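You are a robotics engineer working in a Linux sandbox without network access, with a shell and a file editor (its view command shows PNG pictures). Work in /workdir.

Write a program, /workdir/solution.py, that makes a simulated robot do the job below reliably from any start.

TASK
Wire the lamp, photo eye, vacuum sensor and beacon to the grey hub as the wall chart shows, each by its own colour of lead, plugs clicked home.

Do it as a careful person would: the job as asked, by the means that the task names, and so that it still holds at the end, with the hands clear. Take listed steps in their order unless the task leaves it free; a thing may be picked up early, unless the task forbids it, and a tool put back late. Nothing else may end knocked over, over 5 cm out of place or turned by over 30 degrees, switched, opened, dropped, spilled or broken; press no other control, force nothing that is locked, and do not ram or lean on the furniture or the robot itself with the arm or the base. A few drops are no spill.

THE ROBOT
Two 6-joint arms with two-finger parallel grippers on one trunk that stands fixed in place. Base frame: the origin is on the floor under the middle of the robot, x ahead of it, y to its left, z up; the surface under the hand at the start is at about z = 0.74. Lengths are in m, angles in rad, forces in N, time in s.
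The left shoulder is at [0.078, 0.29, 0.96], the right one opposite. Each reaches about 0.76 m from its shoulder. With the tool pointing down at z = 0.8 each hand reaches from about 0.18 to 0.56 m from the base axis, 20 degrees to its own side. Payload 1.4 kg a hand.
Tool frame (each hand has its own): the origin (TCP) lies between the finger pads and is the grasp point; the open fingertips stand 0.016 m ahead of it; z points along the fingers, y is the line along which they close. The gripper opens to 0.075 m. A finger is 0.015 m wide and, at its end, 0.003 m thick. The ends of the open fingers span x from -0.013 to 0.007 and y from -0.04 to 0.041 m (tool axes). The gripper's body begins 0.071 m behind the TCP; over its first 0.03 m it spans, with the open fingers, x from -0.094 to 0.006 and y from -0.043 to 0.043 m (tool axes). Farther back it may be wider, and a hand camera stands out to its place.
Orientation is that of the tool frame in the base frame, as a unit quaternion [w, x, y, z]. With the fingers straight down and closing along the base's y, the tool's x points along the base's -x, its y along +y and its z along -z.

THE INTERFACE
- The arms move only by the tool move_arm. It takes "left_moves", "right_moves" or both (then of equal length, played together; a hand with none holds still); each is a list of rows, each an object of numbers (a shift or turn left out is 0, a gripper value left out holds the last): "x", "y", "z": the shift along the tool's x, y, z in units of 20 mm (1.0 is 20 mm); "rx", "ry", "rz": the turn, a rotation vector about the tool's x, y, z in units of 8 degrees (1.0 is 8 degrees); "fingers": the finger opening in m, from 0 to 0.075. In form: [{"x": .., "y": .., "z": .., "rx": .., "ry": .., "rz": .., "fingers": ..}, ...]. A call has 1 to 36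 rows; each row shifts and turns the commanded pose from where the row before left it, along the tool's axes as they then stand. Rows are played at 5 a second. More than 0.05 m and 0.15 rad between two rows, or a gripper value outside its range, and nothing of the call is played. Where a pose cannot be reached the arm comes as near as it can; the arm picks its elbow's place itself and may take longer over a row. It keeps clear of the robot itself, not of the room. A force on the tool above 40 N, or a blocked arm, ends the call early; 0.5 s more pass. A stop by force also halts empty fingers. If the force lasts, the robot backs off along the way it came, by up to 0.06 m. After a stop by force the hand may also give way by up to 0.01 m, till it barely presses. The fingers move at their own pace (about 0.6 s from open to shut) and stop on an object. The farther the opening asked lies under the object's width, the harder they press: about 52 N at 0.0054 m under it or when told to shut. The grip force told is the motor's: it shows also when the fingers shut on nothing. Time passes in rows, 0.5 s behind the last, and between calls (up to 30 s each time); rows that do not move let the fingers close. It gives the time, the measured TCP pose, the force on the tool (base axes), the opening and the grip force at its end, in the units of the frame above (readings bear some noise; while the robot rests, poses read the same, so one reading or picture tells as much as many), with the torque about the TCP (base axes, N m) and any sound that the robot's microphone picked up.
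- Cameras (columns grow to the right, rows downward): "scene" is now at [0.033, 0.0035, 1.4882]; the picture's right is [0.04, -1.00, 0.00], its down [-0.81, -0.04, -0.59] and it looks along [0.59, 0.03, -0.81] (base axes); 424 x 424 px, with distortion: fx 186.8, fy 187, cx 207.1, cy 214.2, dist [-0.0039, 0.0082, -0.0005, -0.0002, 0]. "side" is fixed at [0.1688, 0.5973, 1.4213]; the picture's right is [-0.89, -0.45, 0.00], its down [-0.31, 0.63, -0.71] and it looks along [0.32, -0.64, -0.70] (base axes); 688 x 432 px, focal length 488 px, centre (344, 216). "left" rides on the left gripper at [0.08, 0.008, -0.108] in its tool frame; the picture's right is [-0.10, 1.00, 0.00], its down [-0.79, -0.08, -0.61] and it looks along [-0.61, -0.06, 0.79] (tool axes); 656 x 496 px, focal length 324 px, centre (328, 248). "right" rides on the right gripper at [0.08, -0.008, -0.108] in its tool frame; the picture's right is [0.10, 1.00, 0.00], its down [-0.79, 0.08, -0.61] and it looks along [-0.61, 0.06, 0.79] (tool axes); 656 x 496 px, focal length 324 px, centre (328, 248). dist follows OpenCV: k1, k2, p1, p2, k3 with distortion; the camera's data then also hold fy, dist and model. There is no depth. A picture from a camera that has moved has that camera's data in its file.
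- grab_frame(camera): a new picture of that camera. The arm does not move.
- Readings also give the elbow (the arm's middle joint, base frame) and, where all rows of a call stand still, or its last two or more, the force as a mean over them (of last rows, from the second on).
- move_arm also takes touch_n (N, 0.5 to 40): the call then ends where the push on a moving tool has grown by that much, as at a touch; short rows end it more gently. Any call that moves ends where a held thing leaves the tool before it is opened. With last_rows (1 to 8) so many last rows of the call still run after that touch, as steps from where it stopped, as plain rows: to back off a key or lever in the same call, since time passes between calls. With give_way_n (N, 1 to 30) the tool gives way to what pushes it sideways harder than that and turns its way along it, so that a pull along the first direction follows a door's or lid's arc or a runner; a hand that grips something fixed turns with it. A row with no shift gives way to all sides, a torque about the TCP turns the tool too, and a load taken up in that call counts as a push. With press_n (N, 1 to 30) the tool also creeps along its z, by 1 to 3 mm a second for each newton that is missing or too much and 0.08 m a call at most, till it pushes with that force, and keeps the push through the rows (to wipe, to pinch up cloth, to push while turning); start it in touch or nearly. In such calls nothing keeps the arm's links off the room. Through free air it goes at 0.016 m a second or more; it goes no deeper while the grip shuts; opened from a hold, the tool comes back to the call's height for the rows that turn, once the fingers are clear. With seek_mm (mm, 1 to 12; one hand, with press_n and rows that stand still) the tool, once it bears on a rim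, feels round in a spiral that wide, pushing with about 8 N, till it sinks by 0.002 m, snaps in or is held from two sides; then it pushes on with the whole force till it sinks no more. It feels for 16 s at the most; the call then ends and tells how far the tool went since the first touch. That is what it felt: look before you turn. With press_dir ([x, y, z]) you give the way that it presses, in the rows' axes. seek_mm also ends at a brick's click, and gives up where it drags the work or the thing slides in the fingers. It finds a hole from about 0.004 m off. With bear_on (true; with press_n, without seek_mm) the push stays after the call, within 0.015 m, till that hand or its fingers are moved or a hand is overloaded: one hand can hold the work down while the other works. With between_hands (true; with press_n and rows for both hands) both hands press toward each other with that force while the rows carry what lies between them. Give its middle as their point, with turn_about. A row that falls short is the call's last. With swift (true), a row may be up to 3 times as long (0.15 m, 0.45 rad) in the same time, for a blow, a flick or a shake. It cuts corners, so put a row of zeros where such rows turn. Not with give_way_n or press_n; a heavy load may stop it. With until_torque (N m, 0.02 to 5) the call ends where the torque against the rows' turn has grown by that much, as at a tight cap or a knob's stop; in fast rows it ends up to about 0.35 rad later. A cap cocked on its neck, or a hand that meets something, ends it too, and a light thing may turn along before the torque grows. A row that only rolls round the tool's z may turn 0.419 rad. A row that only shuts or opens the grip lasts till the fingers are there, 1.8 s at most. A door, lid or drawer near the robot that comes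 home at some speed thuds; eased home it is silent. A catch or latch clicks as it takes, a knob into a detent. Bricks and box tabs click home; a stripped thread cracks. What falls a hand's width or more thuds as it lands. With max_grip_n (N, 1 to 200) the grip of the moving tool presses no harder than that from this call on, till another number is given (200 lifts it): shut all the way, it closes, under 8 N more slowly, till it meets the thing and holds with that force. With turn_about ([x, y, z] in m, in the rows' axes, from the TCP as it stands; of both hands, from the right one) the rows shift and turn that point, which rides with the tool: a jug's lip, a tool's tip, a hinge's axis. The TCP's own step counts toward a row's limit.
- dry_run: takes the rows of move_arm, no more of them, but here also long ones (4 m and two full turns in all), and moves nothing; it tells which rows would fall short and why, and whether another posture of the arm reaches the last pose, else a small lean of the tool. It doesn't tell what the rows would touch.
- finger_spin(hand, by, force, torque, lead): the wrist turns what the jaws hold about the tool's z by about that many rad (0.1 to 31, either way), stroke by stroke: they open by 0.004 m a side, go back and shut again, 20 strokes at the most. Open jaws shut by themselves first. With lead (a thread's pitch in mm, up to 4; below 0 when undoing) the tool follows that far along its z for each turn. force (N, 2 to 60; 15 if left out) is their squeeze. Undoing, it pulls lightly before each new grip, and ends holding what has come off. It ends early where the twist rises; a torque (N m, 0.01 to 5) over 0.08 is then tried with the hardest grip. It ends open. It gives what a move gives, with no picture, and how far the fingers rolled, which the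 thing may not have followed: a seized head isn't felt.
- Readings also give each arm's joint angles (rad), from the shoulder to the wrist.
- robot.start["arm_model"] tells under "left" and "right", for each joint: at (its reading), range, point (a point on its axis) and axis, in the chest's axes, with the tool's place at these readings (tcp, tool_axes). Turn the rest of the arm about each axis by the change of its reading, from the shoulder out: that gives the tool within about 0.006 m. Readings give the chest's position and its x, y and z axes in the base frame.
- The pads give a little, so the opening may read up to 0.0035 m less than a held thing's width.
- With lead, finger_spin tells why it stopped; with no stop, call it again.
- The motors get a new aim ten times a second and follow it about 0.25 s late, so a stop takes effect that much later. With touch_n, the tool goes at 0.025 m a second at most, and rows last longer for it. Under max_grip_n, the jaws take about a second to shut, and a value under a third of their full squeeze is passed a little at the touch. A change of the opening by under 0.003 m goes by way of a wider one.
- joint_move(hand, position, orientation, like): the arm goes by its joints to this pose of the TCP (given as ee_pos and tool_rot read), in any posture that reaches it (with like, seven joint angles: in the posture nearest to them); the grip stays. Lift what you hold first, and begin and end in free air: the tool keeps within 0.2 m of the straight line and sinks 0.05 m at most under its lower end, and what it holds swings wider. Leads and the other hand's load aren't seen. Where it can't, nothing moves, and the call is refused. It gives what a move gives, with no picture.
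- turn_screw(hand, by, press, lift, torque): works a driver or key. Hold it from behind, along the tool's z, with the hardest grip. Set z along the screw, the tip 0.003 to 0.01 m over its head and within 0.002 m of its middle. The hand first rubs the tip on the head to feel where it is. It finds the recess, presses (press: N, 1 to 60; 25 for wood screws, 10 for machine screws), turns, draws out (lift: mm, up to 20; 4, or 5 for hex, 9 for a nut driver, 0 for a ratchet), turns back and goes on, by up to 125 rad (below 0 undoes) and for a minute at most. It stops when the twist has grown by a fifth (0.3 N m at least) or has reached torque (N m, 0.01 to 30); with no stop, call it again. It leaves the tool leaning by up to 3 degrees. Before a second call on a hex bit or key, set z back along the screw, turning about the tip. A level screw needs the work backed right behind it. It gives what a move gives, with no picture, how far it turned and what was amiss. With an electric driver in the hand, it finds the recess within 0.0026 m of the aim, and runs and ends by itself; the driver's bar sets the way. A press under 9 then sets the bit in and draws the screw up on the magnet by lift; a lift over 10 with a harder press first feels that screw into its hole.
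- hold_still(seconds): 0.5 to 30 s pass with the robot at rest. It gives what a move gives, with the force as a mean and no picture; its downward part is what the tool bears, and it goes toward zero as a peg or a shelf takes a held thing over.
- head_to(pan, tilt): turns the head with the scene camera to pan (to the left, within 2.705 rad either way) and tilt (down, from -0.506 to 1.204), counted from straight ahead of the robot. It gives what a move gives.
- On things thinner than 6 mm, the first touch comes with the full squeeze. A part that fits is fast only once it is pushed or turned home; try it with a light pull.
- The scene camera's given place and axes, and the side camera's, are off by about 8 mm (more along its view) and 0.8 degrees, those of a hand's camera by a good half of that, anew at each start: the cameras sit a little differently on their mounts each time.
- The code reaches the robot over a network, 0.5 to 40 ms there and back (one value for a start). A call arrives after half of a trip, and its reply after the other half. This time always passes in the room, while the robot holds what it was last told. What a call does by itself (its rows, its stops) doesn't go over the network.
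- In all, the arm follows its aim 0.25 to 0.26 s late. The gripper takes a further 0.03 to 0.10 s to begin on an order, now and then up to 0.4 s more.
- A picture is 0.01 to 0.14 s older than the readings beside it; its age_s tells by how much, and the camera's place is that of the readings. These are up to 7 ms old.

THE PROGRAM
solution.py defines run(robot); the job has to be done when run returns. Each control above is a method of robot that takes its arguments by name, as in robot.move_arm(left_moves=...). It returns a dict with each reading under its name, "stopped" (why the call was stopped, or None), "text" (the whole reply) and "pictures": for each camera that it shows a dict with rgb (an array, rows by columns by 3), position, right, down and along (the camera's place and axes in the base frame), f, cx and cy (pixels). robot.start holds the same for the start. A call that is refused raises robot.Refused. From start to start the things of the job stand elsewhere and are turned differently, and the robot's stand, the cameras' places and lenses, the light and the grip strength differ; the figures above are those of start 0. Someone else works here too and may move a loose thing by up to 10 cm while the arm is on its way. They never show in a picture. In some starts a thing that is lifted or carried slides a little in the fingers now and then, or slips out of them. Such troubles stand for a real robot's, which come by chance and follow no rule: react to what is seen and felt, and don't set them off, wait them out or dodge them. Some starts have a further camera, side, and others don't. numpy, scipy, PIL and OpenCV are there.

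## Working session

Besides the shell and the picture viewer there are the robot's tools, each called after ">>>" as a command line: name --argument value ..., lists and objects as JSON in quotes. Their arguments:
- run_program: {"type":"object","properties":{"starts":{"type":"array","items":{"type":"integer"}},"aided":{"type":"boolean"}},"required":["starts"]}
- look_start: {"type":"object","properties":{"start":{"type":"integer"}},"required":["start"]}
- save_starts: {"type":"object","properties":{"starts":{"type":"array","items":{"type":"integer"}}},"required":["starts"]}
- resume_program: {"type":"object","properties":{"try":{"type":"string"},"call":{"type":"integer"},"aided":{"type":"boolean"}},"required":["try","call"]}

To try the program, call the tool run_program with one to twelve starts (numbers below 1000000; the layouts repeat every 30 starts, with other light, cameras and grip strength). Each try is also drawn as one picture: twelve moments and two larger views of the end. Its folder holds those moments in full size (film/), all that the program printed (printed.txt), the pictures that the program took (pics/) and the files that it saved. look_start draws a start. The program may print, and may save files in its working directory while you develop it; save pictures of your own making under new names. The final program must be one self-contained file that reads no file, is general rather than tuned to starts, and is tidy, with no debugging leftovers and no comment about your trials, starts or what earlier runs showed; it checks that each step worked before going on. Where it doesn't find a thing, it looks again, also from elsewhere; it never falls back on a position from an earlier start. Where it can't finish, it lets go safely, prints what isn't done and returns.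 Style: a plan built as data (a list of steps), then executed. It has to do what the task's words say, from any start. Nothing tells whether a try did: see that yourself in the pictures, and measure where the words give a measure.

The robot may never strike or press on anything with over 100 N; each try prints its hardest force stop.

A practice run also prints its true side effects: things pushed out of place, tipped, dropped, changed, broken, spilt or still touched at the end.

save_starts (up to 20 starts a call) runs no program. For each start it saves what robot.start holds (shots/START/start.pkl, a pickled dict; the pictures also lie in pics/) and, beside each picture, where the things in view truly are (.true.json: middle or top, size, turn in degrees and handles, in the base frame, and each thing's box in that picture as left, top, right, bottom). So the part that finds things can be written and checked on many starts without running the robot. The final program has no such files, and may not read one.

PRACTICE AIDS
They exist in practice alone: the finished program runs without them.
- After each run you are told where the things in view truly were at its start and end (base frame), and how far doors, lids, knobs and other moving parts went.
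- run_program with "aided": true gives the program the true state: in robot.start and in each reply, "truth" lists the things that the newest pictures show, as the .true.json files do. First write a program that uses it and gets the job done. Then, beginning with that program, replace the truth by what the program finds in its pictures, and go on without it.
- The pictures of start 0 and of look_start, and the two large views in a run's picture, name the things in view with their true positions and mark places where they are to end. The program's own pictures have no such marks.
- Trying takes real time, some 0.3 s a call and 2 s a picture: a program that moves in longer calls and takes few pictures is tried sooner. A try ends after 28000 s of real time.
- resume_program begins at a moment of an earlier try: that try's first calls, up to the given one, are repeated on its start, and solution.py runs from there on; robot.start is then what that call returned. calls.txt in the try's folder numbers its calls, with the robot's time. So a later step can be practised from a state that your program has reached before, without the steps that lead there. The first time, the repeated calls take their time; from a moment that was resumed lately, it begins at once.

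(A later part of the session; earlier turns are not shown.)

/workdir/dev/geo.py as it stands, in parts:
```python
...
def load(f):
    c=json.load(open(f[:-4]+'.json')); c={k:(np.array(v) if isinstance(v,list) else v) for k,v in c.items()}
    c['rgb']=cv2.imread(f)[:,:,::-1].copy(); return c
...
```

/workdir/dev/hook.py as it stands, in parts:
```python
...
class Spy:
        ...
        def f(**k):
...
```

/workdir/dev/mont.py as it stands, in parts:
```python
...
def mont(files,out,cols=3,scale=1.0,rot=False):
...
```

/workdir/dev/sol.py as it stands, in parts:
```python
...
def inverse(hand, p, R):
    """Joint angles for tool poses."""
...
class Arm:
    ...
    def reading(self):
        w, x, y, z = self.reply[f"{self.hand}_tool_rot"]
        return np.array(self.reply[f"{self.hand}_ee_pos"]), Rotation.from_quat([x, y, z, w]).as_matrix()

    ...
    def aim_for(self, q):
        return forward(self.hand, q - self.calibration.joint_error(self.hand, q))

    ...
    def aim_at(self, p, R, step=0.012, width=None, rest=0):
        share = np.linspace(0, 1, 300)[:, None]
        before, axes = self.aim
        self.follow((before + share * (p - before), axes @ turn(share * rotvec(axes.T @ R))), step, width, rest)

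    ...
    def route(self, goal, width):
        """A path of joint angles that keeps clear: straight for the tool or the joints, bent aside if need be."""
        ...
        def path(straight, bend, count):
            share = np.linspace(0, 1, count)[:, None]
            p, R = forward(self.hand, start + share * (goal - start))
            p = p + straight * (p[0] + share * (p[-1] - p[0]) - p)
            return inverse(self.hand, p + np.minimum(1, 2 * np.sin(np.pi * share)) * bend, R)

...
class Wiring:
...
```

```bash
cd /workdir && cat src/e_job.py
```

```text
# ---------------------------------------------------------------- the job

FRONT_GRIP, REAR_GRIP = 0.0175, -0.002
GRIP_RANGE = (0.0105, 0.015)
PICK_OPENING, TAKE_OPENING, RELEASE_OPENING = 0.027, 0.04, 0.03
PASSING_ANGLES = {-90: 0, -80: 0.3, -105: 0.15, -120: 0.4, 100: 0.4, 112: 0.25, 125: 0.5}
SHIFTING_ANGLES = {-55: 0.4, -70: 0.1, -90: 0, -120: 0.2, 60: 0.4, 90: 0, 125: 0.3}
SEATING_ANGLES = {15: 0, 0: 0.1, 30: 0.3, -15: 0.5, -28: 0.7, -40: 1.0}
PUSH, PULL = 20.0, 5.5
LEAD_REACH = 0.33
SURVEY_VIEWS = 10


def spare_room(gaps, balls, centre, growth):
    """The least gap, after an allowance that grows with the distance from the work."""
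    return (gaps - growth * np.clip(norm(balls - centre) - 0.02, 0, 0.2)).min(-1)


def closing_line(yaw, axis, roll):
    level = np.cross(UP, heading(yaw))
    return level * np.cos(roll)[..., None] + np.cross(axis, level) * np.sin(roll)[..., None]


def held_angle(plug):
    return np.arctan2(plug.axis[0], plug.axis[2])


def plug_in_hand(colour, angle, along):
    axis = np.array([np.sin(angle), 0, np.cos(angle)])
    return Plug(colour, PAD - along * axis, axis)


class Wiring:
    def __init__(self, robot):
        self.robot, self.bench = robot, Bench()
        self.arms = [Arm(robot, hand, self.bench) for hand in SIDE]
        self.arms[0].other, self.arms[1].other = self.arms[::-1]
        self.overview = None

    # ---- getting to know the bench

    def find_row(self):
        for x, arm in itertools.product((0.33, 0.26, 0.4, 0.3, 0.36), self.arms):
            if arm.sighting_count() == 0:
                arm.other.park()
                known = self.bench.calibration.sightings
                arm.look_at(self.bench.hub * [bool(known), 1, 1] + [x - 0.33 * bool(known), -0.07 * SIDE[arm.hand], 0], 0.29)
        if not all(arm.sighting_count() for arm in self.arms):
            raise Setback("the row of sockets is not found")

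    def calibrate(self, hand):
        """Find the camera's mount over the bare table, then the arm's errors from unlike views of the row."""
        arm = self.arms[list(SIDE).index(hand)]
        arm.other.park()
        best = 0
        for across in (0.22, 0.1, 0.3):
            above = np.array([min(self.bench.hub[0] + 0.1, 0.47), self.bench.hub[1] - across * SIDE[hand], 0.88])
            arm.travel(arm.joints_for(above, np.diag([-1.0, 1.0, -1.0])))
            shots = []
            for width in (0.012, 0.04, OPEN):
                arm.grip(width)
                shots.append((arm.picture(), arm.width))
            mount, share = fit_mount(hand, shots)
            if share > best:
                best, self.bench.calibration.mounts[hand] = share, mount
            if best > 0.6:
                break
        target = self.bench.hub + [0.02, -0.04 * SIDE[hand], 0]
        visited = [arm.joints]
        while arm.sighting_count() < SURVEY_VIEWS:
            if len(visited) > 2 * SURVEY_VIEWS:
                raise Setback(f"the {hand} camera does not make out the sockets")
            q, _ = arm.viewpoints(target, [0.22, 0.29], [0.15, 0.45, 0.8])
            novelty = norm(q[:, None] - np.array(visited)).min(1)
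            visited.append(q[np.argmax(novelty - 0.45 * norm(q - arm.joints))])
            arm.travel(visited[-1])
            self.note_plugs(arm.look(learn=True))

    def lying_plugs(self, view, colour):
        bench, plugs = self.bench, []
        upright = [bench.sockets[name] + SEATED * UP for name in bench.plugged]
        for level in (TABLE, bench.hub[2] + 0.003):
            def allowed(points):
                good = bench.on_table(points) & (abs(bench.support(points) - level) < 0.01)
                for centre in upright:
                    good &= norm(np.cross(unit(points - view.place), centre - view.place)) > 0.015
                return good & (bench.tower_distance(points) > 0.005)
            plugs += find_lying(view, colour, level, allowed)
        return plugs

    def note_plugs(self, view):
        """Bring the list of lying plugs up to date, and give those that this view shows."""
        seen = [plug for colour in COLOURS for plug in self.lying_plugs(view, colour)]
        kept = [old for old in self.bench.lying if all(norm(old.centre - new.centre) > 0.015 for new in seen)]
        self.bench.lying = [plug for colour in COLOURS for plug in
                            [p for p in seen + kept if p.colour == colour][:self.loose_ends(colour)]]
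        return seen

    def loose_ends(self, colour):
        return 2 - list(self.bench.plugged.values()).count(colour)

    # ---- picking a plug up

    def search(self, colour):
        """Look for loose plugs of a colour: where they last were, then all over the table."""
        hub = self.bench.hub * [1, 1, 0] + TABLE * UP
        places = [plug.centre for plug in self.bench.lying if plug.colour == colour]
        places += [hub + [x, y, 0] for x in (0.12, 0.0, 0.24) for y in (0.1, -0.1, 0.3, -0.32)]
        for place in places:
            arm = min(self.arms, key=lambda a: norm(place - arm_base(a.hand)) + 0.3 * norm(place - a.pose[0]))
            try:
                arm.other.park()
                self.overview = arm.look_at(place, 0.26)
            except Setback:
                continue
            if plugs := [plug for plug in self.note_plugs(self.overview) if plug.colour == colour]:
                return plugs
        raise Setback(f"no loose {colour} plug is to be seen")

    def clutter(self, plug, along):
        """The share of the ground under the open fingers that other leads and plugs cover."""
        s, across = grid(np.linspace(-0.007, 0.007, 8), np.r_[-16:-9, 10:17] / 1000)
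        points = plug.centre + np.outer(along + s, plug.axis) + np.outer(across, np.cross(UP, plug.axis))
        covered = sample(sum(self.overview.mask.values()), self.overview.project(points), 0) > 0
        for other in self.bench.lying:
            if norm(other.centre - plug.centre) > 0.005:
                covered |= segment_distance(points, other.centre, other.centre + 0.02 * other.axis) < BODY_RADIUS
        return covered.mean()

    def table_poses(self, arm, plug, along, angles):
        """The cheapest way to have the fingers round a lying plug: cost, angle and roll."""
        angle, roll = np.radians(grid(list(angles), [0, 8, -8, 16, -16, 24, -24, 32, -32]))
        p, R = self.table_pose(plug, along, angle, roll)
        q, above = arm.joints_for(p, R), arm.joints_for(self.lifted(p, R), R)
        cost = np.maximum(arm.effort(q), arm.effort(above)) + 8 * roll ** 2
        cost += np.repeat(list(angles.values()), len(angle) // len(angles))
        balls = arm_balls(arm.hand, q, PICK_OPENING)
        over_table = np.where(BALL_RADII > 0.006, balls[..., 2] - TABLE - BALL_RADII, 1)
        spare = spare_room(np.minimum(arm.room(q, PICK_OPENING), over_table), balls, plug.centre, 0.06)
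        cost += np.where(spare > -0.004, 200 * np.maximum(0.004 - spare, 0), np.inf)
        best = cost.argmin()
        return cost[best], angle[best], roll[best]

    @staticmethod
    def table_pose(plug, along, angle, roll):
        yaw = np.arctan2(plug.axis[1], plug.axis[0])
        R = grasp_axes(heading(yaw), closing_line(yaw, heading(yaw), roll + np.pi * (angle > 0)), angle)
        return plug.centre + along * heading(yaw) - R @ PAD, R

    @staticmethod
    def lifted(p, R):
        back = p - 0.025 * R[..., 2]
        return back + UP * np.maximum(TRAVEL_FLOOR + 0.03 - back[..., 2:], 0.02)

    def pick(self, colour, sockets):
        takers = {arm: min(self.seating_costs(arm, colour, sockets).values()) for arm in self.arms}
        options = []
        for plug, arm in itertools.product(self.search(colour), self.arms):
            for along, angles, onward in ((FRONT_GRIP, PASSING_ANGLES, min(takers[arm.other], 4.5)), (0.003, SHIFTING_ANGLES, 4)):
                cost, angle, roll = self.table_poses(arm, plug, along, angles)
                options.append((cost + onward + 6 * self.clutter(plug, along), arm, plug, (along, angle, roll)))
        cost, arm, plug, grasp = min(options, key=lambda option: option[0])
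        if not np.isfinite(cost):
            raise Setback(f"the {colour} plug is out of reach")
        arm.other.park()
        p, R = self.table_pose(plug, *grasp)
        arm.travel(arm.joints_for(self.lifted(p, R), R), PICK_OPENING, rest=0)
        arm.slide(p - 0.025 * R[:, 2], R, 0.02, rest=1)
        near = [seen for seen in self.lying_plugs(arm.look(), colour)
                if norm(seen.centre - plug.centre) < 0.015 and seen.axis @ plug.axis > 0.9]
        if not near:
            raise Setback(f"the {colour} plug is no longer where it was")
        p, R = self.table_pose(min(near, key=lambda seen: norm(seen.centre - plug.centre)), *grasp)
        arm.settle(p - 0.017 * R[:, 2], R, 0.0015)
        arm.shift(0.017 * R[:, 2] - 0.004 * UP, 0.006)
        arm.grip(0)
        self.bench.lying = [other for other in self.bench.lying if other is not plug]
        arm.held = plug_in_hand(colour, grasp[1], grasp[0])
        if not GRIP_RANGE[0] < arm.width < GRIP_RANGE[1]:
            self.let_go(arm)
            raise Setback(f"the fingers did not close on the {colour} plug alone")
        arm.slide(self.lifted(p, R), R, 0.015, rest=1)
        self.check_held(arm, arm.look())

    def let_go(self, arm):
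        arm.held = None
        arm.grip(RELEASE_OPENING)
        p, R = arm.pose
        arm.slide(p - 0.025 * R[:, 2], R)
        arm.slide(self.lifted(p + 0.02 * UP, R), R, 0.02)

    def check_held(self, arm, view):
        """Measure how the plug sits between the fingers."""
        if arm.width < GRIP_RANGE[0]:
            raise Setback("the plug has left the fingers")
        p, R = view.tool
        before = arm.held
        slide, sink, tip = grid(np.arange(-8, 9) * 0.0015, np.arange(-3, 4) * 0.0015, np.arange(-6, 7) * 0.07)
        tipped = turn(np.outer(tip, [0, 1, 0]))
        axes = tipped @ before.axis
        centres = PAD + tipped @ (before.centre - PAD) + slide[:, None] * axes + sink[:, None] * np.cross(axes, [0, 1, 0])
        scores = plug_scores(view, before.colour, p + centres @ R.T, axes @ R.T, 0.0011)
        best = np.argmax(scores - 5 * abs(slide) - 15 * abs(sink) - 0.4 * abs(tip))
        guess = Plug(before.colour, centres[best], axes[best]).moved(p, R)
        plug, share = fit_plug(view, guess, guess, R, [0.0012, 0.0003, 0.0012], [0.025, 0.006, 0.025])
        if share > 0.45:
            arm.held = plug.seen_from(p, R)
        return share

    def put_down(self, arm, sockets):
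        """Lay the plug where it is easy to pick up for passing on."""
        colour, hub = arm.held.colour, self.bench.hub
        now = arm.held.moved(*arm.pose)
        givers = [a for a in self.arms if np.isfinite(min(self.seating_costs(a.other, colour, sockets).values()))]
        angle = np.degrees(held_angle(arm.held))
        angles = {np.copysign(np.clip(abs(angle), 58, 125), angle): 0}
        along = (PAD - arm.held.centre) @ arm.held.axis
        options = []
        for x, y, swing in zip(*grid([0.08, 0.12, 0.16], np.linspace(-0.15, 0.15, 7), np.radians([0, 35, -35, 70, -70, 120, -120]))):
            plug = Plug(colour, np.array([hub[0] + x, y, TABLE + BODY_RADIUS]), turn(swing * UP) @ unit(now.axis * [1, 1, 0]))
            if self.within_reach(colour, plug.centre):
                cost, *grasp = self.table_poses(arm, plug, along, angles)
                cost += 4 * norm(plug.centre - now.centre) + 0.5 * abs(swing)
                cost += 5 * sum(self.clutter(plug, s) for s in (-0.01, 0.005, 0.02, 0.035))
                if np.isfinite(cost):
                    cost += min(self.table_poses(giver, plug, FRONT_GRIP, PASSING_ANGLES)[0] for giver in givers)
                options.append((cost, plug, grasp))
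        cost, plug, grasp = min(options, key=lambda option: option[0])
        if np.isfinite(cost):
            arm.other.park()
            p, R = self.table_pose(plug, along, *grasp)
            arm.travel(arm.joints_for(self.lifted(p, R), R), rest=0)
            lowest = (p + R @ (arm.held.centre + PIN_END * arm.held.axis))[2] - 0.003
            arm.slide(p + max(TABLE - lowest, 0.001) * UP, R)
            self.bench.lying.insert(0, plug)
        self.let_go(arm)

    # ---- passing it to the other hand

    def within_reach(self, colour, places):
        """Whether the lead is long enough for its loose plug to be at these places."""
        fixed = [self.bench.sockets[name] + 0.05 * UP for name, lead in self.bench.plugged.items() if lead == colour]
        return norm(places - fixed[0]) < LEAD_REACH if fixed else np.ones(places.shape[:-1], bool)

    def plan_passing(self, giver, sockets):
        """The giver's posture, and the taker's angle and line of closing; None if there is no way."""
        taker, held = giver.other, giver.held
        now = held.moved(*giver.pose)
        angles = {angle: cost for angle, cost in self.seating_costs(taker, held.colour, sockets).items() if np.isfinite(cost)}
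        along = min(REAR_GRIP, (PAD - held.centre) @ held.axis - 0.0195)
        if not angles or along < -0.009:
            return None
        places = np.transpose(grid(np.array([0.07, 0.13, 0.19]) + self.bench.hub[0], np.linspace(-0.16, 0.16, 5), [0.86, 0.9, 0.94]))
        places = places[self.within_reach(held.colour, places)]
        index, yaw, dip = grid(range(len(places)), np.radians(np.arange(0, 360, 15)), np.radians([10, 30, 50]))
        place, axis = places[index], heading(yaw) * np.cos(dip)[:, None] - np.outer(np.sin(dip), UP)
        base = 4 * norm((place - now.centre) * [1, 1, 0.5]) + 0.7 * np.arccos(np.clip(axis @ now.axis, -1, 1)) - 0.3 * dip
        rolls = np.radians(np.arange(0, 360, 15))
        R = grasp_axes(axis[:, None], closing_line(yaw[:, None], axis[:, None], rolls), held_angle(held))
        giving = giver.joints_for(place[:, None] - R @ held.centre, R)
        tilt, angle = np.radians(grid([0, 15, -15, 30, -30, 180, 165, 195, 150, 210], list(angles)))
        R = grasp_axes(axis[:, None], closing_line(yaw[:, None], axis[:, None], tilt), angle)
        p = (place + along * axis)[:, None] - R @ PAD
        taking = taker.joints_for(p, R)
        taking_cost = np.maximum(taker.effort(taking), taker.effort(taker.joints_for(p - 0.05 * R[..., 2], R)))
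        taking_cost += np.tile(list(angles.values()), len(tilt) // len(angles)) + 1.5 * np.sin(tilt) ** 2 + 0.15 * np.cos(tilt)
        cost = base[:, None, None] + giver.effort(giving)[:, :, None] + taking_cost[:, None]
        choices = np.argwhere(np.isfinite(cost))
        choices = choices[np.argsort(cost[tuple(choices.T)])]
        for batch in np.array_split(choices[:30000], 100):
            k, g, t = batch.T
            batch = batch[(giver.room(giving[k, g], TAKE_OPENING, True).min(-1) > 0.012)
                          & (taker.room(taking[k, t], TAKE_OPENING, True).min(-1) > 0.012)]
            for widths in ((0.013, TAKE_OPENING), (0.013, 0.013), (RELEASE_OPENING, 0.013)):
                k, g, t = batch.T
                mine, theirs = arm_balls(giver.hand, giving[k, g], widths[0]), arm_balls(taker.hand, taking[k, t], widths[1])
                gaps = (norm(mine[:, :, None] - theirs[:, None]) - BALL_RADII).min(-1) - BALL_RADII
                batch = batch[spare_room(gaps, mine, place[k, None], 0.12) > 0.0025]
            for k, g, t in batch:
                behind = taker.joints_for(p[k, t] - 0.05 * R[k, t, :, 2], R[k, t])
                if taker.room(behind, TAKE_OPENING, True).min() > 0.012:
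                    return giving[k, g], along, angle[t], R[k, t, :, 1]
        return None

    def pass_over(self, giver, posture, along, angle, closing):
        taker, colour = giver.other, giver.held.colour

        def taking_pose(plug):
            R = grasp_axes(plug.axis, unit(closing - plug.axis * (plug.axis @ closing)), angle)
            return plug.centre + along * plug.axis - R @ PAD, R

        planned = giver.held
        giver.travel(posture)
        self.check_held(giver, giver.look(learn=True))
        if norm(giver.held.centre - planned.centre) > 0.004 or giver.held.axis @ planned.axis < 0.985:
            raise Setback("the plug has slid in the fingers")
        p, R = taking_pose(giver.held.moved(*giver.pose))
        taker.travel(taker.joints_for(p - 0.05 * R[:, 2], R), TAKE_OPENING, rest=0)
        taker.slide(p - 0.022 * R[:, 2], R, rest=1)
        view, expected = taker.look(), giver.held.moved(*giver.pose)
        steps = np.arange(-12, 13) * 0.001
        shifts = np.transpose(grid(steps, steps, [0])) @ view.axes.T
        scores = plug_scores(view, colour, expected.centre + shifts, expected.axis, 0.0012)
        guess = Plug(colour, expected.centre + shifts[np.argmax(scores - 8 * norm(shifts))], expected.axis)
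        plug, share = fit_plug(view, guess, expected, np.eye(3), [0.002] * 3, [0.012] * 3)
        if share < 0.45:
            taker.slide(p - 0.05 * R[:, 2], R)
            raise Setback(f"the {taker.hand} camera does not make out the offered plug")
        p, R = taking_pose(plug)
        taker.settle(p - 0.012 * R[:, 2], R, 0.003)
        taker.settle(p, R, 0.0012)
        taken = plug.seen_from(*taker.pose)
        taker.grip(0)
        if not GRIP_RANGE[0] < taker.width < GRIP_RANGE[1]:
            taker.grip(TAKE_OPENING)
            taker.slide(p - 0.05 * R[:, 2], R)
            raise Setback(f"the {taker.hand} fingers did not close on the plug alone")
        taker.held, giver.held = Plug(colour, taken.centre * [1, 0, 1], unit(taken.axis * [1, 0, 1])), None
        giver.grip(RELEASE_OPENING)
        p, R = giver.pose
        giver.slide(p - 0.04 * R[:, 2], R, 0.015)
        giver.park()

    # ---- seating it

    def seating_pose(self, arm, held, name):
        """The cheapest turn of the hand about the plug in this socket: cost and tool axes."""
        socket = self.bench.sockets[name]
        upright = Rotation.align_vectors([-UP], [held.axis])[0].as_matrix()
        R = turn(np.outer(np.arange(72) * np.pi / 36, UP)) @ upright
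        p = socket + SEATED * UP - R @ held.centre
        q, above = arm.joints_for(p, R), arm.joints_for(self.lifted(p + 0.02 * UP, R), R)
        cost = np.maximum(arm.effort(q), arm.effort(above)) - 0.1 * norm(q - arm.joints) + 0.2 * R[:, 0, 0]
        spare = np.minimum.reduce([spare_room(arm.room(at, RELEASE_OPENING), arm_balls(arm.hand, at, RELEASE_OPENING), socket, 0.06)
                                   for at in (q, arm.joints_for(p + 0.05 * UP, R))])
        cost += np.where(spare > 0.002, 100 * np.maximum(0.01 - spare, 0), np.inf)
        return cost.min(), R[cost.argmin()]

    def seating_costs(self, arm, colour, sockets):
        """For each angle at which the arm might hold the plug, the cost of seating it."""
        return {angle: cost + min(self.seating_pose(arm, plug_in_hand(colour, np.radians(angle), REAR_GRIP), name)[0] + extra
                                  for name, extra in sockets.items()) for angle, cost in SEATING_ANGLES.items()}

    def seat(self, arm, name, R):
        socket = self.bench.sockets[name]

        def over(place, height):
            axes = Rotation.align_vectors([-UP], [R @ arm.held.axis])[0].as_matrix() @ R
            return place + (PIN_END + height) * UP - axes @ arm.held.centre, axes

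        def look():
            view = arm.look(learn=True)
            self.check_held(arm, view)
            if (R @ arm.held.axis)[2] > -0.98:
                raise Setback("the plug has turned in the fingers")
            return find_ring(view, self.bench.sockets[name], 0.008)

        arm.other.park()
        arm.travel(arm.joints_for(*over(socket, 0.05)), rest=0)
        sight = unit(R @ (arm.held.centre - nominal_mount(arm.hand)[0]))
        aside = unit(R[:, 0] * [1, 1, 0]) * (-0.02 if sight[2] < -0.93 else 0)
        for offset in (aside, 0.018 * R[:, 1], -0.018 * R[:, 1]):
            arm.slide(*over(socket + offset, 0.018), rest=1)
            if (ring := look()) is not None:
                break
        else:
            ring = self.bench.sockets[name]
        for reach in (0, 0.006, 0.009):
            arm.settle(*over(ring, 0.008), 0.002)
            if (closer := look()) is not None:
                ring = closer
            arm.settle(*over(ring, 0.004), 0.0007)
            arm.shift(-0.013 * UP, 0.004)
            if reach:
                p, axes = arm.aim
                share = np.linspace(0.25, 1, 34)
                arm.play([(p + reach * s * heading(s * 9 * np.pi), axes) for s in share] + [(p, axes)])
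            if self.push_home(arm):
                self.bench.plugged[name] = arm.held.colour
                self.let_go(arm)
                return
        arm.slide(*over(ring, 0.05))
        raise Setback(f"the plug does not hold in {name}")

    def push_home(self, arm):
        """Push the plug in and tell whether it then withstands a light pull."""
        pin = arm.held.centre + SEATED * arm.held.axis
        arm.exert(-0.55 * PUSH * UP, pin)
        arm.exert(-PUSH * UP, pin)
        arm.exert(0 * UP, pin)
        arm.exert(0 * UP, pin)
        seated = arm.held.moved(*arm.pose).centre
        arm.exert(PULL * UP, pin)
        if arm.held.moved(*arm.pose).centre[2] - seated[2] > 0.005:
            return False
        arm.exert(-0.7 * PUSH * UP, pin)
        arm.exert(0 * UP, pin)
        return True

    def advance(self, colour, sockets):
        """Do the next thing that brings a plug of this colour nearer to one of the sockets."""
        arm = next((arm for arm in self.arms if arm.held), None)
        if arm is None:
            return self.pick(colour, sockets)
        if arm.width < GRIP_RANGE[0]:
            return self.let_go(arm)
        if (PAD - arm.held.centre) @ arm.held.axis < 0.008 and arm.held.axis[2] > 0.5:
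            options = {name: self.seating_pose(arm, arm.held, name) for name in sockets}
            name = min(options, key=lambda n: options[n][0] + sockets[n])
            if np.isfinite(options[name][0]):
                return self.seat(arm, name, options[name][1])
        if passing := self.plan_passing(arm, sockets):
            return self.pass_over(arm, *passing)
        return self.put_down(arm, sockets)

    def connect(self, colour, port, device):
        for _ in range(24):
            sockets = {name: extra for name, extra in ((device, 0), (port, 1.2)) if name not in self.bench.plugged}
            if not sockets:
                return
            try:
                self.advance(colour, sockets)
            except Setback as setback:
                print(f"{colour} lead: {setback}")
        raise Setback(f"the {colour} lead is not connected")

    def stand_clear(self):
        for arm in self.arms:
            arm.park()


def run(robot):
    job = Wiring(robot)
    plan = [("find_row",), ("calibrate", "right"), ("calibrate", "left"),
            ("connect", "red", "X2", "lamp"), ("connect", "yellow", "X1", "eye"),
            ("connect", "blue", "X4", "vacuum"), ("connect", "green", "X3", "beacon"), ("stand_clear",)]
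    for name, *arguments in plan:
        try:
            getattr(job, name)(*arguments)
        except Setback as setback:
            print(f"not done: {setback}")
```

```bash
cd /workdir && cat dev/build.sh dev/hook.py dev/show.py dev/tru.py dev/mont.py; ls dev; ls runs/011_start0 | head -30
```

```text
#!/bin/bash
cd /workdir; cat src/[a-y]_*.py > dev/sol.py
if [ "$1" = final ]; then cp dev/sol.py solution.py; elif [ -n "$1" ]; then cat dev/sol.py "$@" > solution.py; fi


# ======== dev hooks
import sys, time, traceback, functools, pickle
np.set_printoptions(precision=4, suppress=True, linewidth=200)
sys.stdout=open('log.txt','w',buffering=1)
G={'truth':None,'n':0,'t':0,'t0':time.time(),'depth':0}
WR=open('wrench.txt','w',buffering=1)
def L(*a): print('%4d %5.0f %5.0f '%(G['n'],G['t'],time.time()-G['t0'])+'  '*G['depth'],*a)
def mm(v): return np.round(np.asarray(v)*1000,1)
def fmt(a):
    if isinstance(a,Arm): return a.hand
    if isinstance(a,(str,dict)): return str(a)
    if isinstance(a,(float,np.floating)): return '%.3f'%a
    if isinstance(a,np.ndarray) and a.size<7: return str(a.round(3))
    return '.'
def trace(cls,name):
    f=getattr(cls,name)
    def g(self,*a,**k):
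        L('>',name,*map(fmt,a)); G['depth']+=1
        try: return f(self,*a,**k)
        finally: G['depth']-=1
    setattr(cls,name,g)
for n in 'find_row calibrate pick put_down pass_over seat let_go connect search rake drag tug verify read_chart sweep recover reseat'.split():
    if hasattr(Wiring,n): trace(Wiring,n)
def after(obj,name,cb):
    isd=isinstance(obj,dict); f=obj[name] if isd else getattr(obj,name)
    def g(*a,**k):
        r=f(*a,**k); cb(r,*a,**k); return r
    if isd: obj[name]=g
    else: setattr(obj,name,g)
def terr(plug):
    T=[t for t in G['truth'] or [] if t['name']==plug.colour+' plug']
    if not T: return ''
    c=plug.centre+0.003*plug.axis; t=min(T,key=lambda t:norm(c-t['centre']))
    return 'err %s tilt %.0f/%s'%(mm(c-t['centre']).round(),np.degrees(np.arccos(-plug.axis[2])),t.get('tilt'))
def draw(view,plug,tag,ok=True):
    im=view.rgb.copy(); u=view.project(plug.centre).round().astype(int); o=np.clip(u-70,0,[656-140,496-140]); im=cv2.resize(im[o[1]:o[1]+140,o[0]:o[0]+140],None,fx=3,fy=3,interpolation=cv2.INTER_CUBIC)
    for a in list(plug_outline(view,plug.centre,plug.axis)[0])+[view.project(plug.centre+PIN_END*plug.axis)]: cv2.circle(im,tuple(np.round((a-o)*3+1).astype(int).tolist()),2,(255,255,255) if ok else (255,0,255),-1)
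    cv2.putText(im,'%d %s'%(G['n'],tag),(4,16),0,.5,(255,255,255)); cv2.imwrite('d%04d_%s.jpg'%(G['n'],tag),im[:,:,::-1])
def cb_fit(r,view,start,prior,frame,ps,as_):
    if as_[0]<.2:
        G['fit']=r; draw(view,r[0],'fit',r[1]>.45); L('fit share %.2f'%r[1],'moved',mm(r[0].centre-prior.centre),terr(r[0]))
after(globals(),'fit_plug',cb_fit)
after(globals(),'fit_mount',lambda r,h,s:L('mount',mm(r[0][0]-nominal_mount(h)[0]),'share %.2f'%r[1]))
after(Wiring,'check_held',lambda r,s,arm,v:L('held',arm.hand,'a %.1f s %.1f off %.1f w %.1f'%(np.degrees(held_angle(arm.held)),1000*(PAD-arm.held.centre)@arm.held.axis,1000*np.cross(arm.held.axis,PAD-arm.held.centre)[1],arm.width*1000)))
def cb_ly(r,s,v,c):
    if c==G.get('col'):
        for p in r: L('lying',c,p.centre.round(3),'yaw %.0f'%np.degrees(np.arctan2(p.axis[1],p.axis[0])),terr(p))
after(Wiring,'lying_plugs',cb_ly)
_adv=Wiring.advance
def adv(s,c,*a): G['col']=c; return _adv(s,c,*a)
Wiring.advance=adv
after(Arm,'exert',lambda r,a,f,p:L('exert',f[2].round(1),'F',a.force.round(1),'pin',mm(a.pose[0]+a.pose[1]@p-min(a.bench.sockets.values(),key=lambda s:norm(s-a.pose[0]))),'tilt %.1f'%np.degrees(np.arccos(-(a.pose[1]@a.held.axis)[2]))))
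after(Arm,'grip',lambda r,a,w:L('grip',a.hand,'w %.1f'%(a.width*1000),'F',a.force.round(1),'at',a.pose[0].round(3),'z',a.pose[1][:,2].round(2)) if w==0 else 0)
def cb_cal(r,s,h):
    c=s.bench.calibration; x=c.state[c.PART[h]]; L('cal',np.degrees(x[:6]).round(1),np.degrees(x[7:12]).round(2),mm(x[12:15]),np.degrees(x[15:]).round(2),'hub',s.bench.hub,[len(x[3])//2 for x in c.sightings])
after(Wiring,'calibrate',cb_cal)
class Spy:
    def __init__(s,r): s.r=r; s.start=r.start; s.Refused=r.Refused
    def __getattr__(s,n):
        def f(**k):
            G['n']+=1; r=getattr(s.r,n)(**k); G['t']=r.get('time',G['t'])
            if n=='grab_frame': G['truth']=r.get('truth')
            else:
                x=[l for l in r['text'].split('\n') if not l.startswith(('left','right','time','chest','head'))]
                if x: L('TEXT',x)
                for a in G['job'].arms:
                    if a.hand+'_moves' in k: print(G['n'],SIDE[a.hand],*r[a.hand+'_joint angles'],*inverse(a.hand,*a.aim).round(4),*r.get(a.hand+'_mean force',r[a.hand+'_force']),*r[a.hand+'_wrist_torque'],r[a.hand+'_width'],file=WR)
            return r
        return f
after(Wiring,'__init__',lambda r,s,robot:G.update(job=s))
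_run=run
def run(robot):
    try: _run(Spy(robot))
    except Exception: traceback.print_exc(file=sys.stdout)
    L('END',G['job'].bench.plugged); cb_cal(0,G['job'],'left'); cb_cal(0,G['job'],'right'); L(mm(np.array(list(G['job'].bench.sockets.values()))-G['job'].bench.hub).T)
import sys,glob,cv2,os
sys.path.insert(0,'/workdir/dev')
from mont import mont
# show.py RUN cols scale call...   (dNN = debug crop, fNN = film frame)
d=glob.glob(f'/workdir/runs/{sys.argv[1]}')[0]; ims=[]
P=sorted((int(os.path.basename(f).split('_')[0]),f) for f in glob.glob(d+'/pics/*.png'))
for a in sys.argv[4:]:
    if a[0]=='d': f=glob.glob(d+'/d%04d*'%int(a[1:]))[0]; t=''
    elif a[0]=='f': f=sorted(glob.glob(d+'/film/*'))[int(a[1:])]; t=os.path.basename(f)
    else: n,f=next((n,f) for n,f in P if n>=int(a)+3); t='%d %s'%(n-3,f.split('_')[-1][:-4])
    im=cv2.imread(f); cv2.putText(im,t,(5,22),0,.7,(255,0,255),2); ims.append(im)
mont(ims,'/tmp/m.png',int(sys.argv[2]),float(sys.argv[3]))
import numpy as np, json
def truth_plugs(T):
    out=[]; leads={t['name'].split()[0]:np.array(t['corners']) for t in T if 'lead' in t['name']}
    for t in T:
        if 'plug' in t['name']:
            n=t['name'].split()[0]; c=np.array(t['centre'])
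            if n not in leads: continue
            cs=leads[n]; q=cs[np.argmin(np.linalg.norm(cs-c,axis=1))]; u=(c-q)/np.linalg.norm(c-q); out.append((n,c-0.003*u,u))
    return out
def layout(i): return truth_plugs(json.load(open(f'/workdir/shots/{i}/pics/000_side.true.json'))['things'])
import sys,cv2,numpy as np
def mont(files,out,cols=3,scale=1.0,rot=False):
    ims=[cv2.imread(f) if isinstance(f,str) else f for f in files]
    ims=[i for i in ims if i is not None]
    if rot: ims=[i[::-1,::-1].copy() for i in ims]
    ims=[cv2.resize(i,None,fx=scale,fy=scale,interpolation=cv2.INTER_AREA if scale<1 else cv2.INTER_CUBIC) for i in ims]
    h=max(i.shape[0] for i in ims);w=max(i.shape[1] for i in ims)
    rows=(len(ims)+cols-1)//cols
    M=np.zeros((rows*h,cols*w,3),np.uint8)
    for k,i in enumerate(ims):
        M[k//cols*h:k//cols*h+i.shape[0],k%cols*w:k%cols*w+i.shape[1]]=i
    cv2.imwrite(out,M)
if __name__=='__main__':
    mont(sys.argv[4:],sys.argv[1],int(sys.argv[2]),float(sys.argv[3]))
ba.py
ba0.pkl
ba1.pkl
ba13.pkl
base.py
build.sh
cams0.pkl
em.py
em2.py
exp.py
f1.py
fing.pkl
fing.py
g1.py
geo.py
hook.py
kin.py
lib.py
lv.py
mont.py
obs.py
obs0.pkl
obs1.pkl
obs13.pkl
prof.py
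s1.py
s2.py
s3.py
s4.py
show.py
sol.py
t1.py
tru.py
vis.py
zoom.py
calls.txt
d0091_fit.jpg
d0093_fit.jpg
d0096_fit.jpg
d0108_fit.jpg
d0110_fit.jpg
d0200_fit.jpg
d0202_fit.jpg
d0205_fit.jpg
d0218_fit.jpg
d0223_fit.jpg
d0253_fit.jpg
d0255_fit.jpg
d0258_fit.jpg
d0271_fit.jpg
d0273_fit.jpg
d0285_fit.jpg
d0318_fit.jpg
d0320_fit.jpg
d0323_fit.jpg
d0385_fit.jpg
d0387_fit.jpg
d0415_fit.jpg
d0417_fit.jpg
d0420_fit.jpg
d0429_fit.jpg
d0431_fit.jpg
d0493_fit.jpg
d0495_fit.jpg
d0498_fit.jpg
```

```bash
cd /workdir && head -12 runs/011_start0/calls.txt | cut -c1-200; ls runs/011_start0/pics | head -20; ls runs/011_start0/pics | wc -l; grep -c grab_frame runs/011_start0/calls.txt; ls runs/011_start0/film; ls runs/011_start0 | grep -v fit; awk '$1>=245 && $1<=400' runs/011_start0/log.txt | cut -c1-170 | head -120
```

```text
1 1.8 s move_arm
2 5.3 s move_arm
3 5.4 s grab_frame
4 8.8 s move_arm
5 13.2 s move_arm
6 13.2 s grab_frame
7 17.5 s move_arm
8 20.2 s move_arm
9 20.3 s grab_frame
10 23.0 s move_arm
11 25.7 s move_arm
12 25.8 s grab_frame
000_left.json
000_left.png
000_right.json
000_right.png
000_scene.json
000_scene.png
000_side.json
000_side.png
004_left.json
004_left.png
008_right.json
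008_right.png
012_left.json
012_left.png
016_right.json
016_right.png
019_right.json
019_right.png
022_right.json
022_right.png
268
130
00_0s.png
01_37s.png
02_79s.png
03_118s.png
04_171s.png
05_247s.png
06_315s.png
07_437s.png
08_603s.png
09_752s.png
10_878s.png
11_1014s.png
calls.txt
film
film.png
log.txt
pics
printed.txt
solution.py
wrench.txt
 251   398   403      grip right w 12.8 F [-0.7 -0.9  0.7] at [0.419 0.001 0.755] z [ 0. -0. -1.]
 253   400   407      fit share 1.00 moved [-0.2  0.6 -0.3] err [-4.  3. -1.] tilt 85/90
 253   400   407      held right a -86.0 s 18.3 off -0.2 w 12.8
 253   400   408    > pass_over right [0.362 1.169 0.955 1.231 0.498 0.315] -0.002 0.262 [ 0.375 -0.9    0.224]
 255   405   416      fit share 0.97 moved [-0.1  0.  -0.2] err [-3.  3. -2.] tilt 62/65
 255   405   416      held right a -85.1 s 18.3 off -0.6 w 12.8
 258   412   425      fit share 0.90 moved [ 0.6  1.7 -0.6] err [-2.  4. -2.] tilt 62/65
 265   418   432      grip left w 13.1 F [-0.3  1.   0.2] at [0.384 0.002 0.869] z [ 0.73  0.09 -0.67]
 268   423   438    > seat left eye .
 271   429   450      fit share 0.95 moved [ 0.7 -0.5 -0.8] err [-4.  3.  0.] tilt 3/1
 271   429   450      held left a 17.8 s -0.6 off -0.2 w 13.1
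 273   430   453      fit share 1.00 moved [ 0.9 -0.7 -0.9] err [-4.  2. -0.] tilt 4/1
 273   430   453      held left a 20.7 s -1.5 off 1.1 w 13.1
 278   435   466      exert -11.0 F [-1.9  0.5 11.6] pin [2.4 0.1 6.2] tilt 0.6
 279   437   470      exert -20.0 F [-2.3  0.7 20.9] pin [1.3 0.5 5. ] tilt 0.3
 280   440   478      exert 0.0 F [-2.   0.3  1.8] pin [ 3.5 -0.5  7.1] tilt 0.8
 281   441   481      exert 0.0 F [-0.2  0.  -0.3] pin [ 3.6 -0.5  7.4] tilt 0.8
 282   443   485      exert 5.5 F [ 0.2 -0.2 -1.3] pin [13.  -2.5 14.3] tilt 2.4
 285   444   491      fit share 0.90 moved [-1.   0.6  1.4] err [-3. -1. -2.] tilt 0/6
 285   444   491      held left a 21.3 s -3.0 off 2.9 w 13.1
 293   459   530      exert -11.0 F [-0.2 -0.4  9.4] pin [-0.6  0.2  0. ] tilt 0.3
 294   461   534      TEXT ['heard: snap']
 294   461   534      exert -20.0 F [ 0.7 -0.6 15.6] pin [-1.9  0.7 -4.6] tilt 0.1
 295   464   542      exert 0.0 F [-0.8 -0.5 -0.7] pin [ 0.6 -0.1 -3.1] tilt 0.5
 296   465   545      exert 0.0 F [-0.8 -0.6 -1.2] pin [ 0.6 -0.2 -3. ] tilt 0.6
 297   466   549      exert 5.5 F [ 0.  -1.  -8.5] pin [ 1.3 -0.3 -2.4] tilt 0.7
 298   469   556      exert -14.0 F [-0.7 -0.6 11.7] pin [-0.9  0.4 -4. ] tilt 0.9
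 299   471   561      exert 0.0 F [-0.5 -0.8 -2. ] pin [ 0.5  0.  -3. ] tilt 1.0
 299   471   561      > let_go left
 302   475   569    > pick yellow {'X1': 1.2}
 302   475   569      > search yellow
 305   480   574        lying yellow [0.468 0.097 0.742] yaw -16 err [-6.  6. -5.] tilt 90/90
 309   487   581      lying yellow [0.468 0.093 0.743] yaw -16 err [-6.  2. -4.] tilt 90/90
 316   494   587      grip left w 13.1 F [-2.2  1.4  1.4] at [0.485 0.088 0.752] z [ 0. -0. -1.]
 318   496   593      fit share 0.97 moved [ 0.1 -0.1 -0.4] err [-4.  2. -4.] tilt 86/90
 318   496   593      held left a -86.0 s 17.4 off -0.3 w 12.8
 318   496   593    > pass_over left [0.097 0.929 1.393 0.853 0.383 0.891] -0.002 0.262 [-0.259  0.966  0.   ]
 320   500   604      fit share 1.00 moved [-0.1  0.   0.1] err [-2.  2. -4.] tilt 41/43
 320   500   604      held left a -85.9 s 17.5 off -0.3 w 12.8
 323   504   614      fit share 0.87 moved [ 0.9 -2.   2.4] err [-2.  1. -2.] tilt 41/43
 327   508   626      grip right w 12.8 F [-2.1 -2.   0.7] at [0.441 0.076 0.912] z [ 0.79  0.23 -0.56]
 330   514   644      TEXT ['heard: pop']
 331   516   650    > seat right X1 .
 333   519   661    > seat right X1 .
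 335   522   671    > seat right X1 .
 337   525   680    > seat right X1 .
 339   528   689    > seat right X1 .
 341   531   697    > seat right X1 .
 343   534   703    > seat right X1 .
 345   537   710    > seat right X1 .
 347   540   717    > seat right X1 .
 349   543   723    > seat right X1 .
 351   546   730    > seat right X1 .
 353   549   735    > seat right X1 .
 355   552   741    > seat right X1 .
 357   554   748    > seat right X1 .
 359   557   754    > seat right X1 .
 361   560   760    > seat right X1 .
 363   563   765    > seat right X1 .
 365   566   771    > seat right X1 .
 367   569   776    > seat right X1 .
 369   572   781  > connect blue X4 vacuum
 369   572   781    > seat right vacuum .
 371   575   788    > seat right vacuum .
 373   578   795    > seat right vacuum .
 375   581   802    > seat right vacuum .
 377   584   809    > seat right vacuum .
 379   587   817    > seat right vacuum .
 381   590   825    > seat right vacuum .
 385   596   844      fit share 1.00 moved [ 0.4  0.4 -0.4] err [-3.  3. -1.] tilt 1/2
 385   596   844      held right a 14.6 s -3.7 off -0.3 w 12.8
 387   596   847      fit share 1.00 moved [-0.1  0.1 -0.1] err [-3.  3. -1.] tilt 0/2
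 387   596   847      held right a 15.0 s -3.8 off -0.3 w 12.8
 393   603   860      exert -11.0 F [ 0.1 -0.1  9.3] pin [-1.4  0.5  2.1] tilt 0.2
 394   604   864      TEXT ['heard: snap']
 394   604   864      exert -20.0 F [ 0.7 -0.5 17.8] pin [-2.6  1.1 -2.8] tilt 0.6
 395   607   870      exert 0.0 F [-1.1 -0.5  1.7] pin [-1.   1.2 -1.6] tilt 0.2
 396   608   872      exert 0.0 F [-0.  -0.4  0.9] pin [-0.8  1.3 -1.5] tilt 0.1
 397   610   875      exert 5.5 F [-0.7 -0.4 -4.9] pin [-0.4  1.3 -1.2] tilt 0.1
 398   612   881      exert -14.0 F [ 0.2 -0.6 14.1] pin [-2.   0.9 -2.6] tilt 0.5
 399   614   885      exert 0.0 F [-0.8 -0.5  0.8] pin [-0.9  1.  -1.7] tilt 0.2
 399   614   885      > let_go right
```

View /workdir/start0/pics/000_side.png

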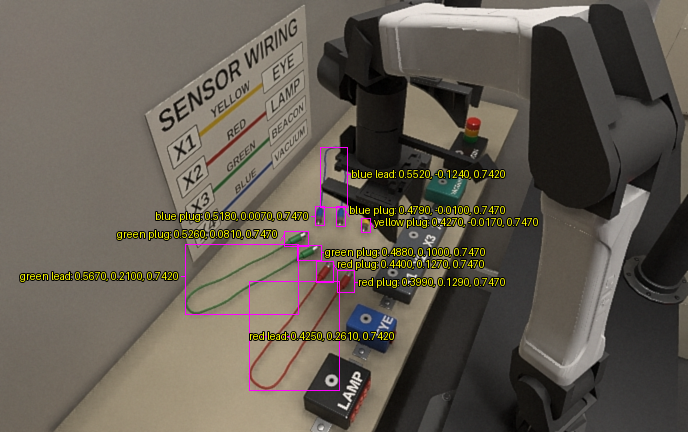

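```bash
cd /workdir && cat > dev/show.py <<'EOF'
import sys,glob,cv2,os
sys.path.insert(0,'/workdir/dev')
from mont import mont
# show.py RUN cols scale call...   (dNN = debug crop, fNN = film frame, sNN = saved side picture)
d=glob.glob(f'/workdir/runs/{sys.argv[1]}')[0]; ims=[]
P=[f for n,f in sorted((int(os.path.basename(f).split('_')[0]),f) for f in glob.glob(d+'/pics/*.png')) if n>0]
C=[int(l.split()[0]) for l in open(d+'/calls.txt') if 'grab_frame' in l]
for a in sys.argv[4:]:
    if a[0]=='d': f=next(f for f in sorted(glob.glob(d+'/d[0-9]*')) if int(os.path.basename(f)[1:5])>=int(a[1:])); t=''
    elif a[0]=='f': f=sorted(glob.glob(d+'/film/*'))[int(a[1:])]; t=os.path.basename(f)
    elif a[0] in 'sc': n,f=next((n,f) for n,f in zip(C,P) if n>=int(a[1:]) and {'s':'side','c':'scene'}[a[0]] in f); t='%d'%n
    else: n,f=next((n,f) for n,f in zip(C,P) if n>=int(a)); t='%d %s'%(n,f.split('_')[-1][:-4])
    im=cv2.imread(f); cv2.putText(im,t,(5,22),0,.7,(255,0,255),2); ims.append(im)
mont(ims,'/tmp/m.png',int(sys.argv[2]),float(sys.argv[3]))
EOF
python3 dev/show.py 011* 3 0.75 305 309 318 320 323 f8
```

```text
(no output)
```

View /tmp/m.png

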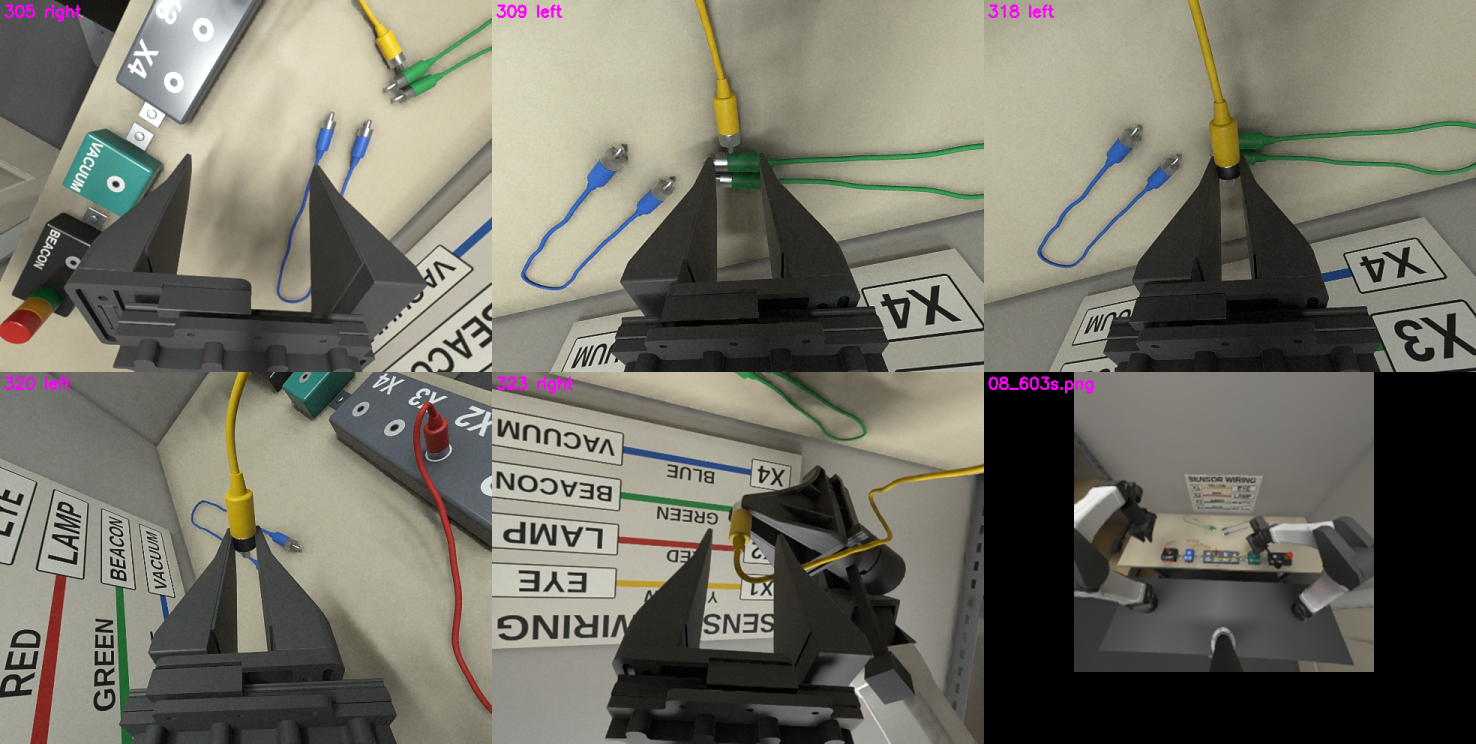

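```bash
cd /workdir && cat > /tmp/x1.py <<'EOF'

import pickle
def run(robot):
    job=Wiring(robot); c=job.bench.calibration
    c.sightings.append(('x',)); c.state[36::3]+=0.0
    job.bench.plugged={'lamp':'red','X2':'red','eye':'yellow'}
    arm=job.arms[0]; out=[]
    def snap(cams):
        for cam in cams:
            r=robot.grab_frame(camera=cam); out.append((cam,r.get('truth'),[a.reading() for a in job.arms]))
        pickle.dump(out,open('out.pkl','wb'))
    snap(['side','scene','left','right'])
    goal = inverse('left', np.array([0.28, 0.35, 0.98]), np.diag([-1.0, 1.0, -1.0]))
    p,R=arm.aim_for(arm.route(goal,0.03))
    for i in range(100,900,130):
        arm.aim_at(p[i],R[i],0.03); print(i,arm.force,[l for l in arm.reply['text'].split('\n') if 'heard' in l])
        snap(['side','scene'])
EOF
dev/build.sh /tmp/x1.py; cat runs/011_start0/printed.txt | head -20; python3 -c "
import json
T=json.load(open('shots/0/pics/000_side.true.json'))
for t in T['things']: print(t)
" | cut -c1-420
```

```text
{'name': 'yellow lead', 'centre': [0.437, -0.152, 0.742], 'corners': [[0.432, -0.04, 0.747], [0.391, -0.05, 0.747], [0.439, -0.245, 0.742], [0.473, -0.24, 0.742]], 'top_z': 0.747}
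{'name': 'yellow plug', 'centre': [0.427, -0.017, 0.747], 'size': [0.014, 0.014, 0.052], 'yaw': -3.0, 'tilt': 90, 'foot_top_z': [0.74, 0.755], 'box': [361, 218, 370, 232]}
{'name': 'yellow plug', 'centre': [0.386, -0.027, 0.747], 'size': [0.014, 0.014, 0.052], 'yaw': -89.0, 'tilt': 90, 'foot_top_z': [0.74, 0.754]}
{'name': 'red lead', 'centre': [0.425, 0.261, 0.742], 'corners': [[0.41, 0.354, 0.742], [0.4, 0.153, 0.747], [0.441, 0.151, 0.747], [0.447, 0.351, 0.742]], 'top_z': 0.747, 'box': [249, 281, 339, 390]}
{'name': 'red plug', 'centre': [0.44, 0.127, 0.747], 'size': [0.014, 0.014, 0.052], 'yaw': 157.0, 'tilt': 90, 'foot_top_z': [0.74, 0.755], 'box': [316, 261, 333, 282]}
{'name': 'red plug', 'centre': [0.399, 0.129, 0.747], 'size': [0.014, 0.014, 0.052], 'yaw': 15.0, 'tilt': 90, 'foot_top_z': [0.74, 0.755], 'box': [337, 270, 354, 292]}
{'name': 'green lead', 'centre': [0.567, 0.21, 0.742], 'corners': [[0.596, 0.301, 0.742], [0.499, 0.121, 0.747], [0.536, 0.102, 0.747], [0.623, 0.283, 0.742]], 'top_z': 0.747, 'box': [185, 244, 298, 314]}
{'name': 'green plug', 'centre': [0.526, 0.081, 0.747], 'size': [0.014, 0.014, 0.052], 'yaw': 146.0, 'tilt': 90, 'foot_top_z': [0.74, 0.755], 'box': [284, 231, 308, 246]}
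{'name': 'green plug', 'centre': [0.488, 0.1, 0.747], 'size': [0.014, 0.014, 0.052], 'yaw': -4.0, 'tilt': 90, 'foot_top_z': [0.74, 0.754], 'box': [297, 245, 321, 260]}
{'name': 'blue lead', 'centre': [0.552, -0.124, 0.742], 'corners': [[0.527, -0.015, 0.747], [0.489, -0.032, 0.747], [0.576, -0.217, 0.742], [0.608, -0.2, 0.742]], 'top_z': 0.747, 'box': [320, 147, 347, 207]}
{'name': 'blue plug', 'centre': [0.518, 0.007, 0.747], 'size': [0.014, 0.014, 0.052], 'yaw': 11.0, 'tilt': 90, 'foot_top_z': [0.74, 0.755], 'box': [315, 206, 324, 225]}
{'name': 'blue plug', 'centre': [0.479, -0.01, 0.747], 'size': [0.014, 0.014, 0.052], 'yaw': -145.0, 'tilt': 90, 'foot_top_z': [0.74, 0.755], 'box': [336, 206, 345, 226]}
```

>>> resume_program --try "011_start0" --call 329 --aided true

```text
start 0: the program ran to its end; ended at 519 s after 25 calls; force stops 0; side effects: yellow lead b is still touched; yellow lead is still touched; picture: runs/012_start0/film.png
truly, at the start (base frame, m): yellow lead middle [0.437, -0.152, 0.742]; yellow plug middle [0.427, -0.017, 0.747], turned -3.0 degrees; yellow plug middle [0.386, -0.027, 0.747], turned -89.0 degrees; red lead middle [0.425, 0.261, 0.742]; red plug middle [0.44, 0.127, 0.747], turned 157.0 degrees; red plug middle [0.399, 0.129, 0.747], turned 15.0 degrees; green lead middle [0.567, 0.21, 0.742]; green plug middle [0.526, 0.081, 0.747], turned 146.0 degrees; green plug middle [0.488, 0.1, 0.747], turned -4.0 degrees; blue lead middle [0.552, -0.124, 0.742]; blue plug middle [0.518, 0.007, 0.747], turned 11.0 degrees; blue plug middle [0.479, -0.01, 0.747], turned -145.0 degrees
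truly, at the end (base frame, m): yellow lead middle [0.345, 0.289, 0.969]; yellow plug middle [0.337, 0.31, 0.828], turned 142.0 degrees; yellow plug middle [0.398, 0.183, 0.938], turned 143.0 degrees; red lead middle [0.375, 0.184, 0.792]; red plug middle [0.325, 0.045, 0.788], turned -160.0 degrees; red plug middle [0.326, 0.32, 0.797], turned -146.0 degrees; green lead middle [0.572, 0.209, 0.742]; blue lead middle [0.552, -0.124, 0.742]; blue plug middle [0.518, 0.007, 0.747], turned 11.0 degrees; blue plug middle [0.479, -0.01, 0.747], turned -145.0 degrees
100 [ 3.4  0.1 -0.7] []
230 [-0.1 -0.9 -0.9] []
360 [ 3.8 -2.5 -0.9] []
490 [ 5.9 -6.6 -2.7] []
620 [  6.4 -12.7 -11.4] []
750 [  6.7 -10.9  -3.2] ['heard: pop']
880 [ 12.3 -12.2  -2.3] []
```

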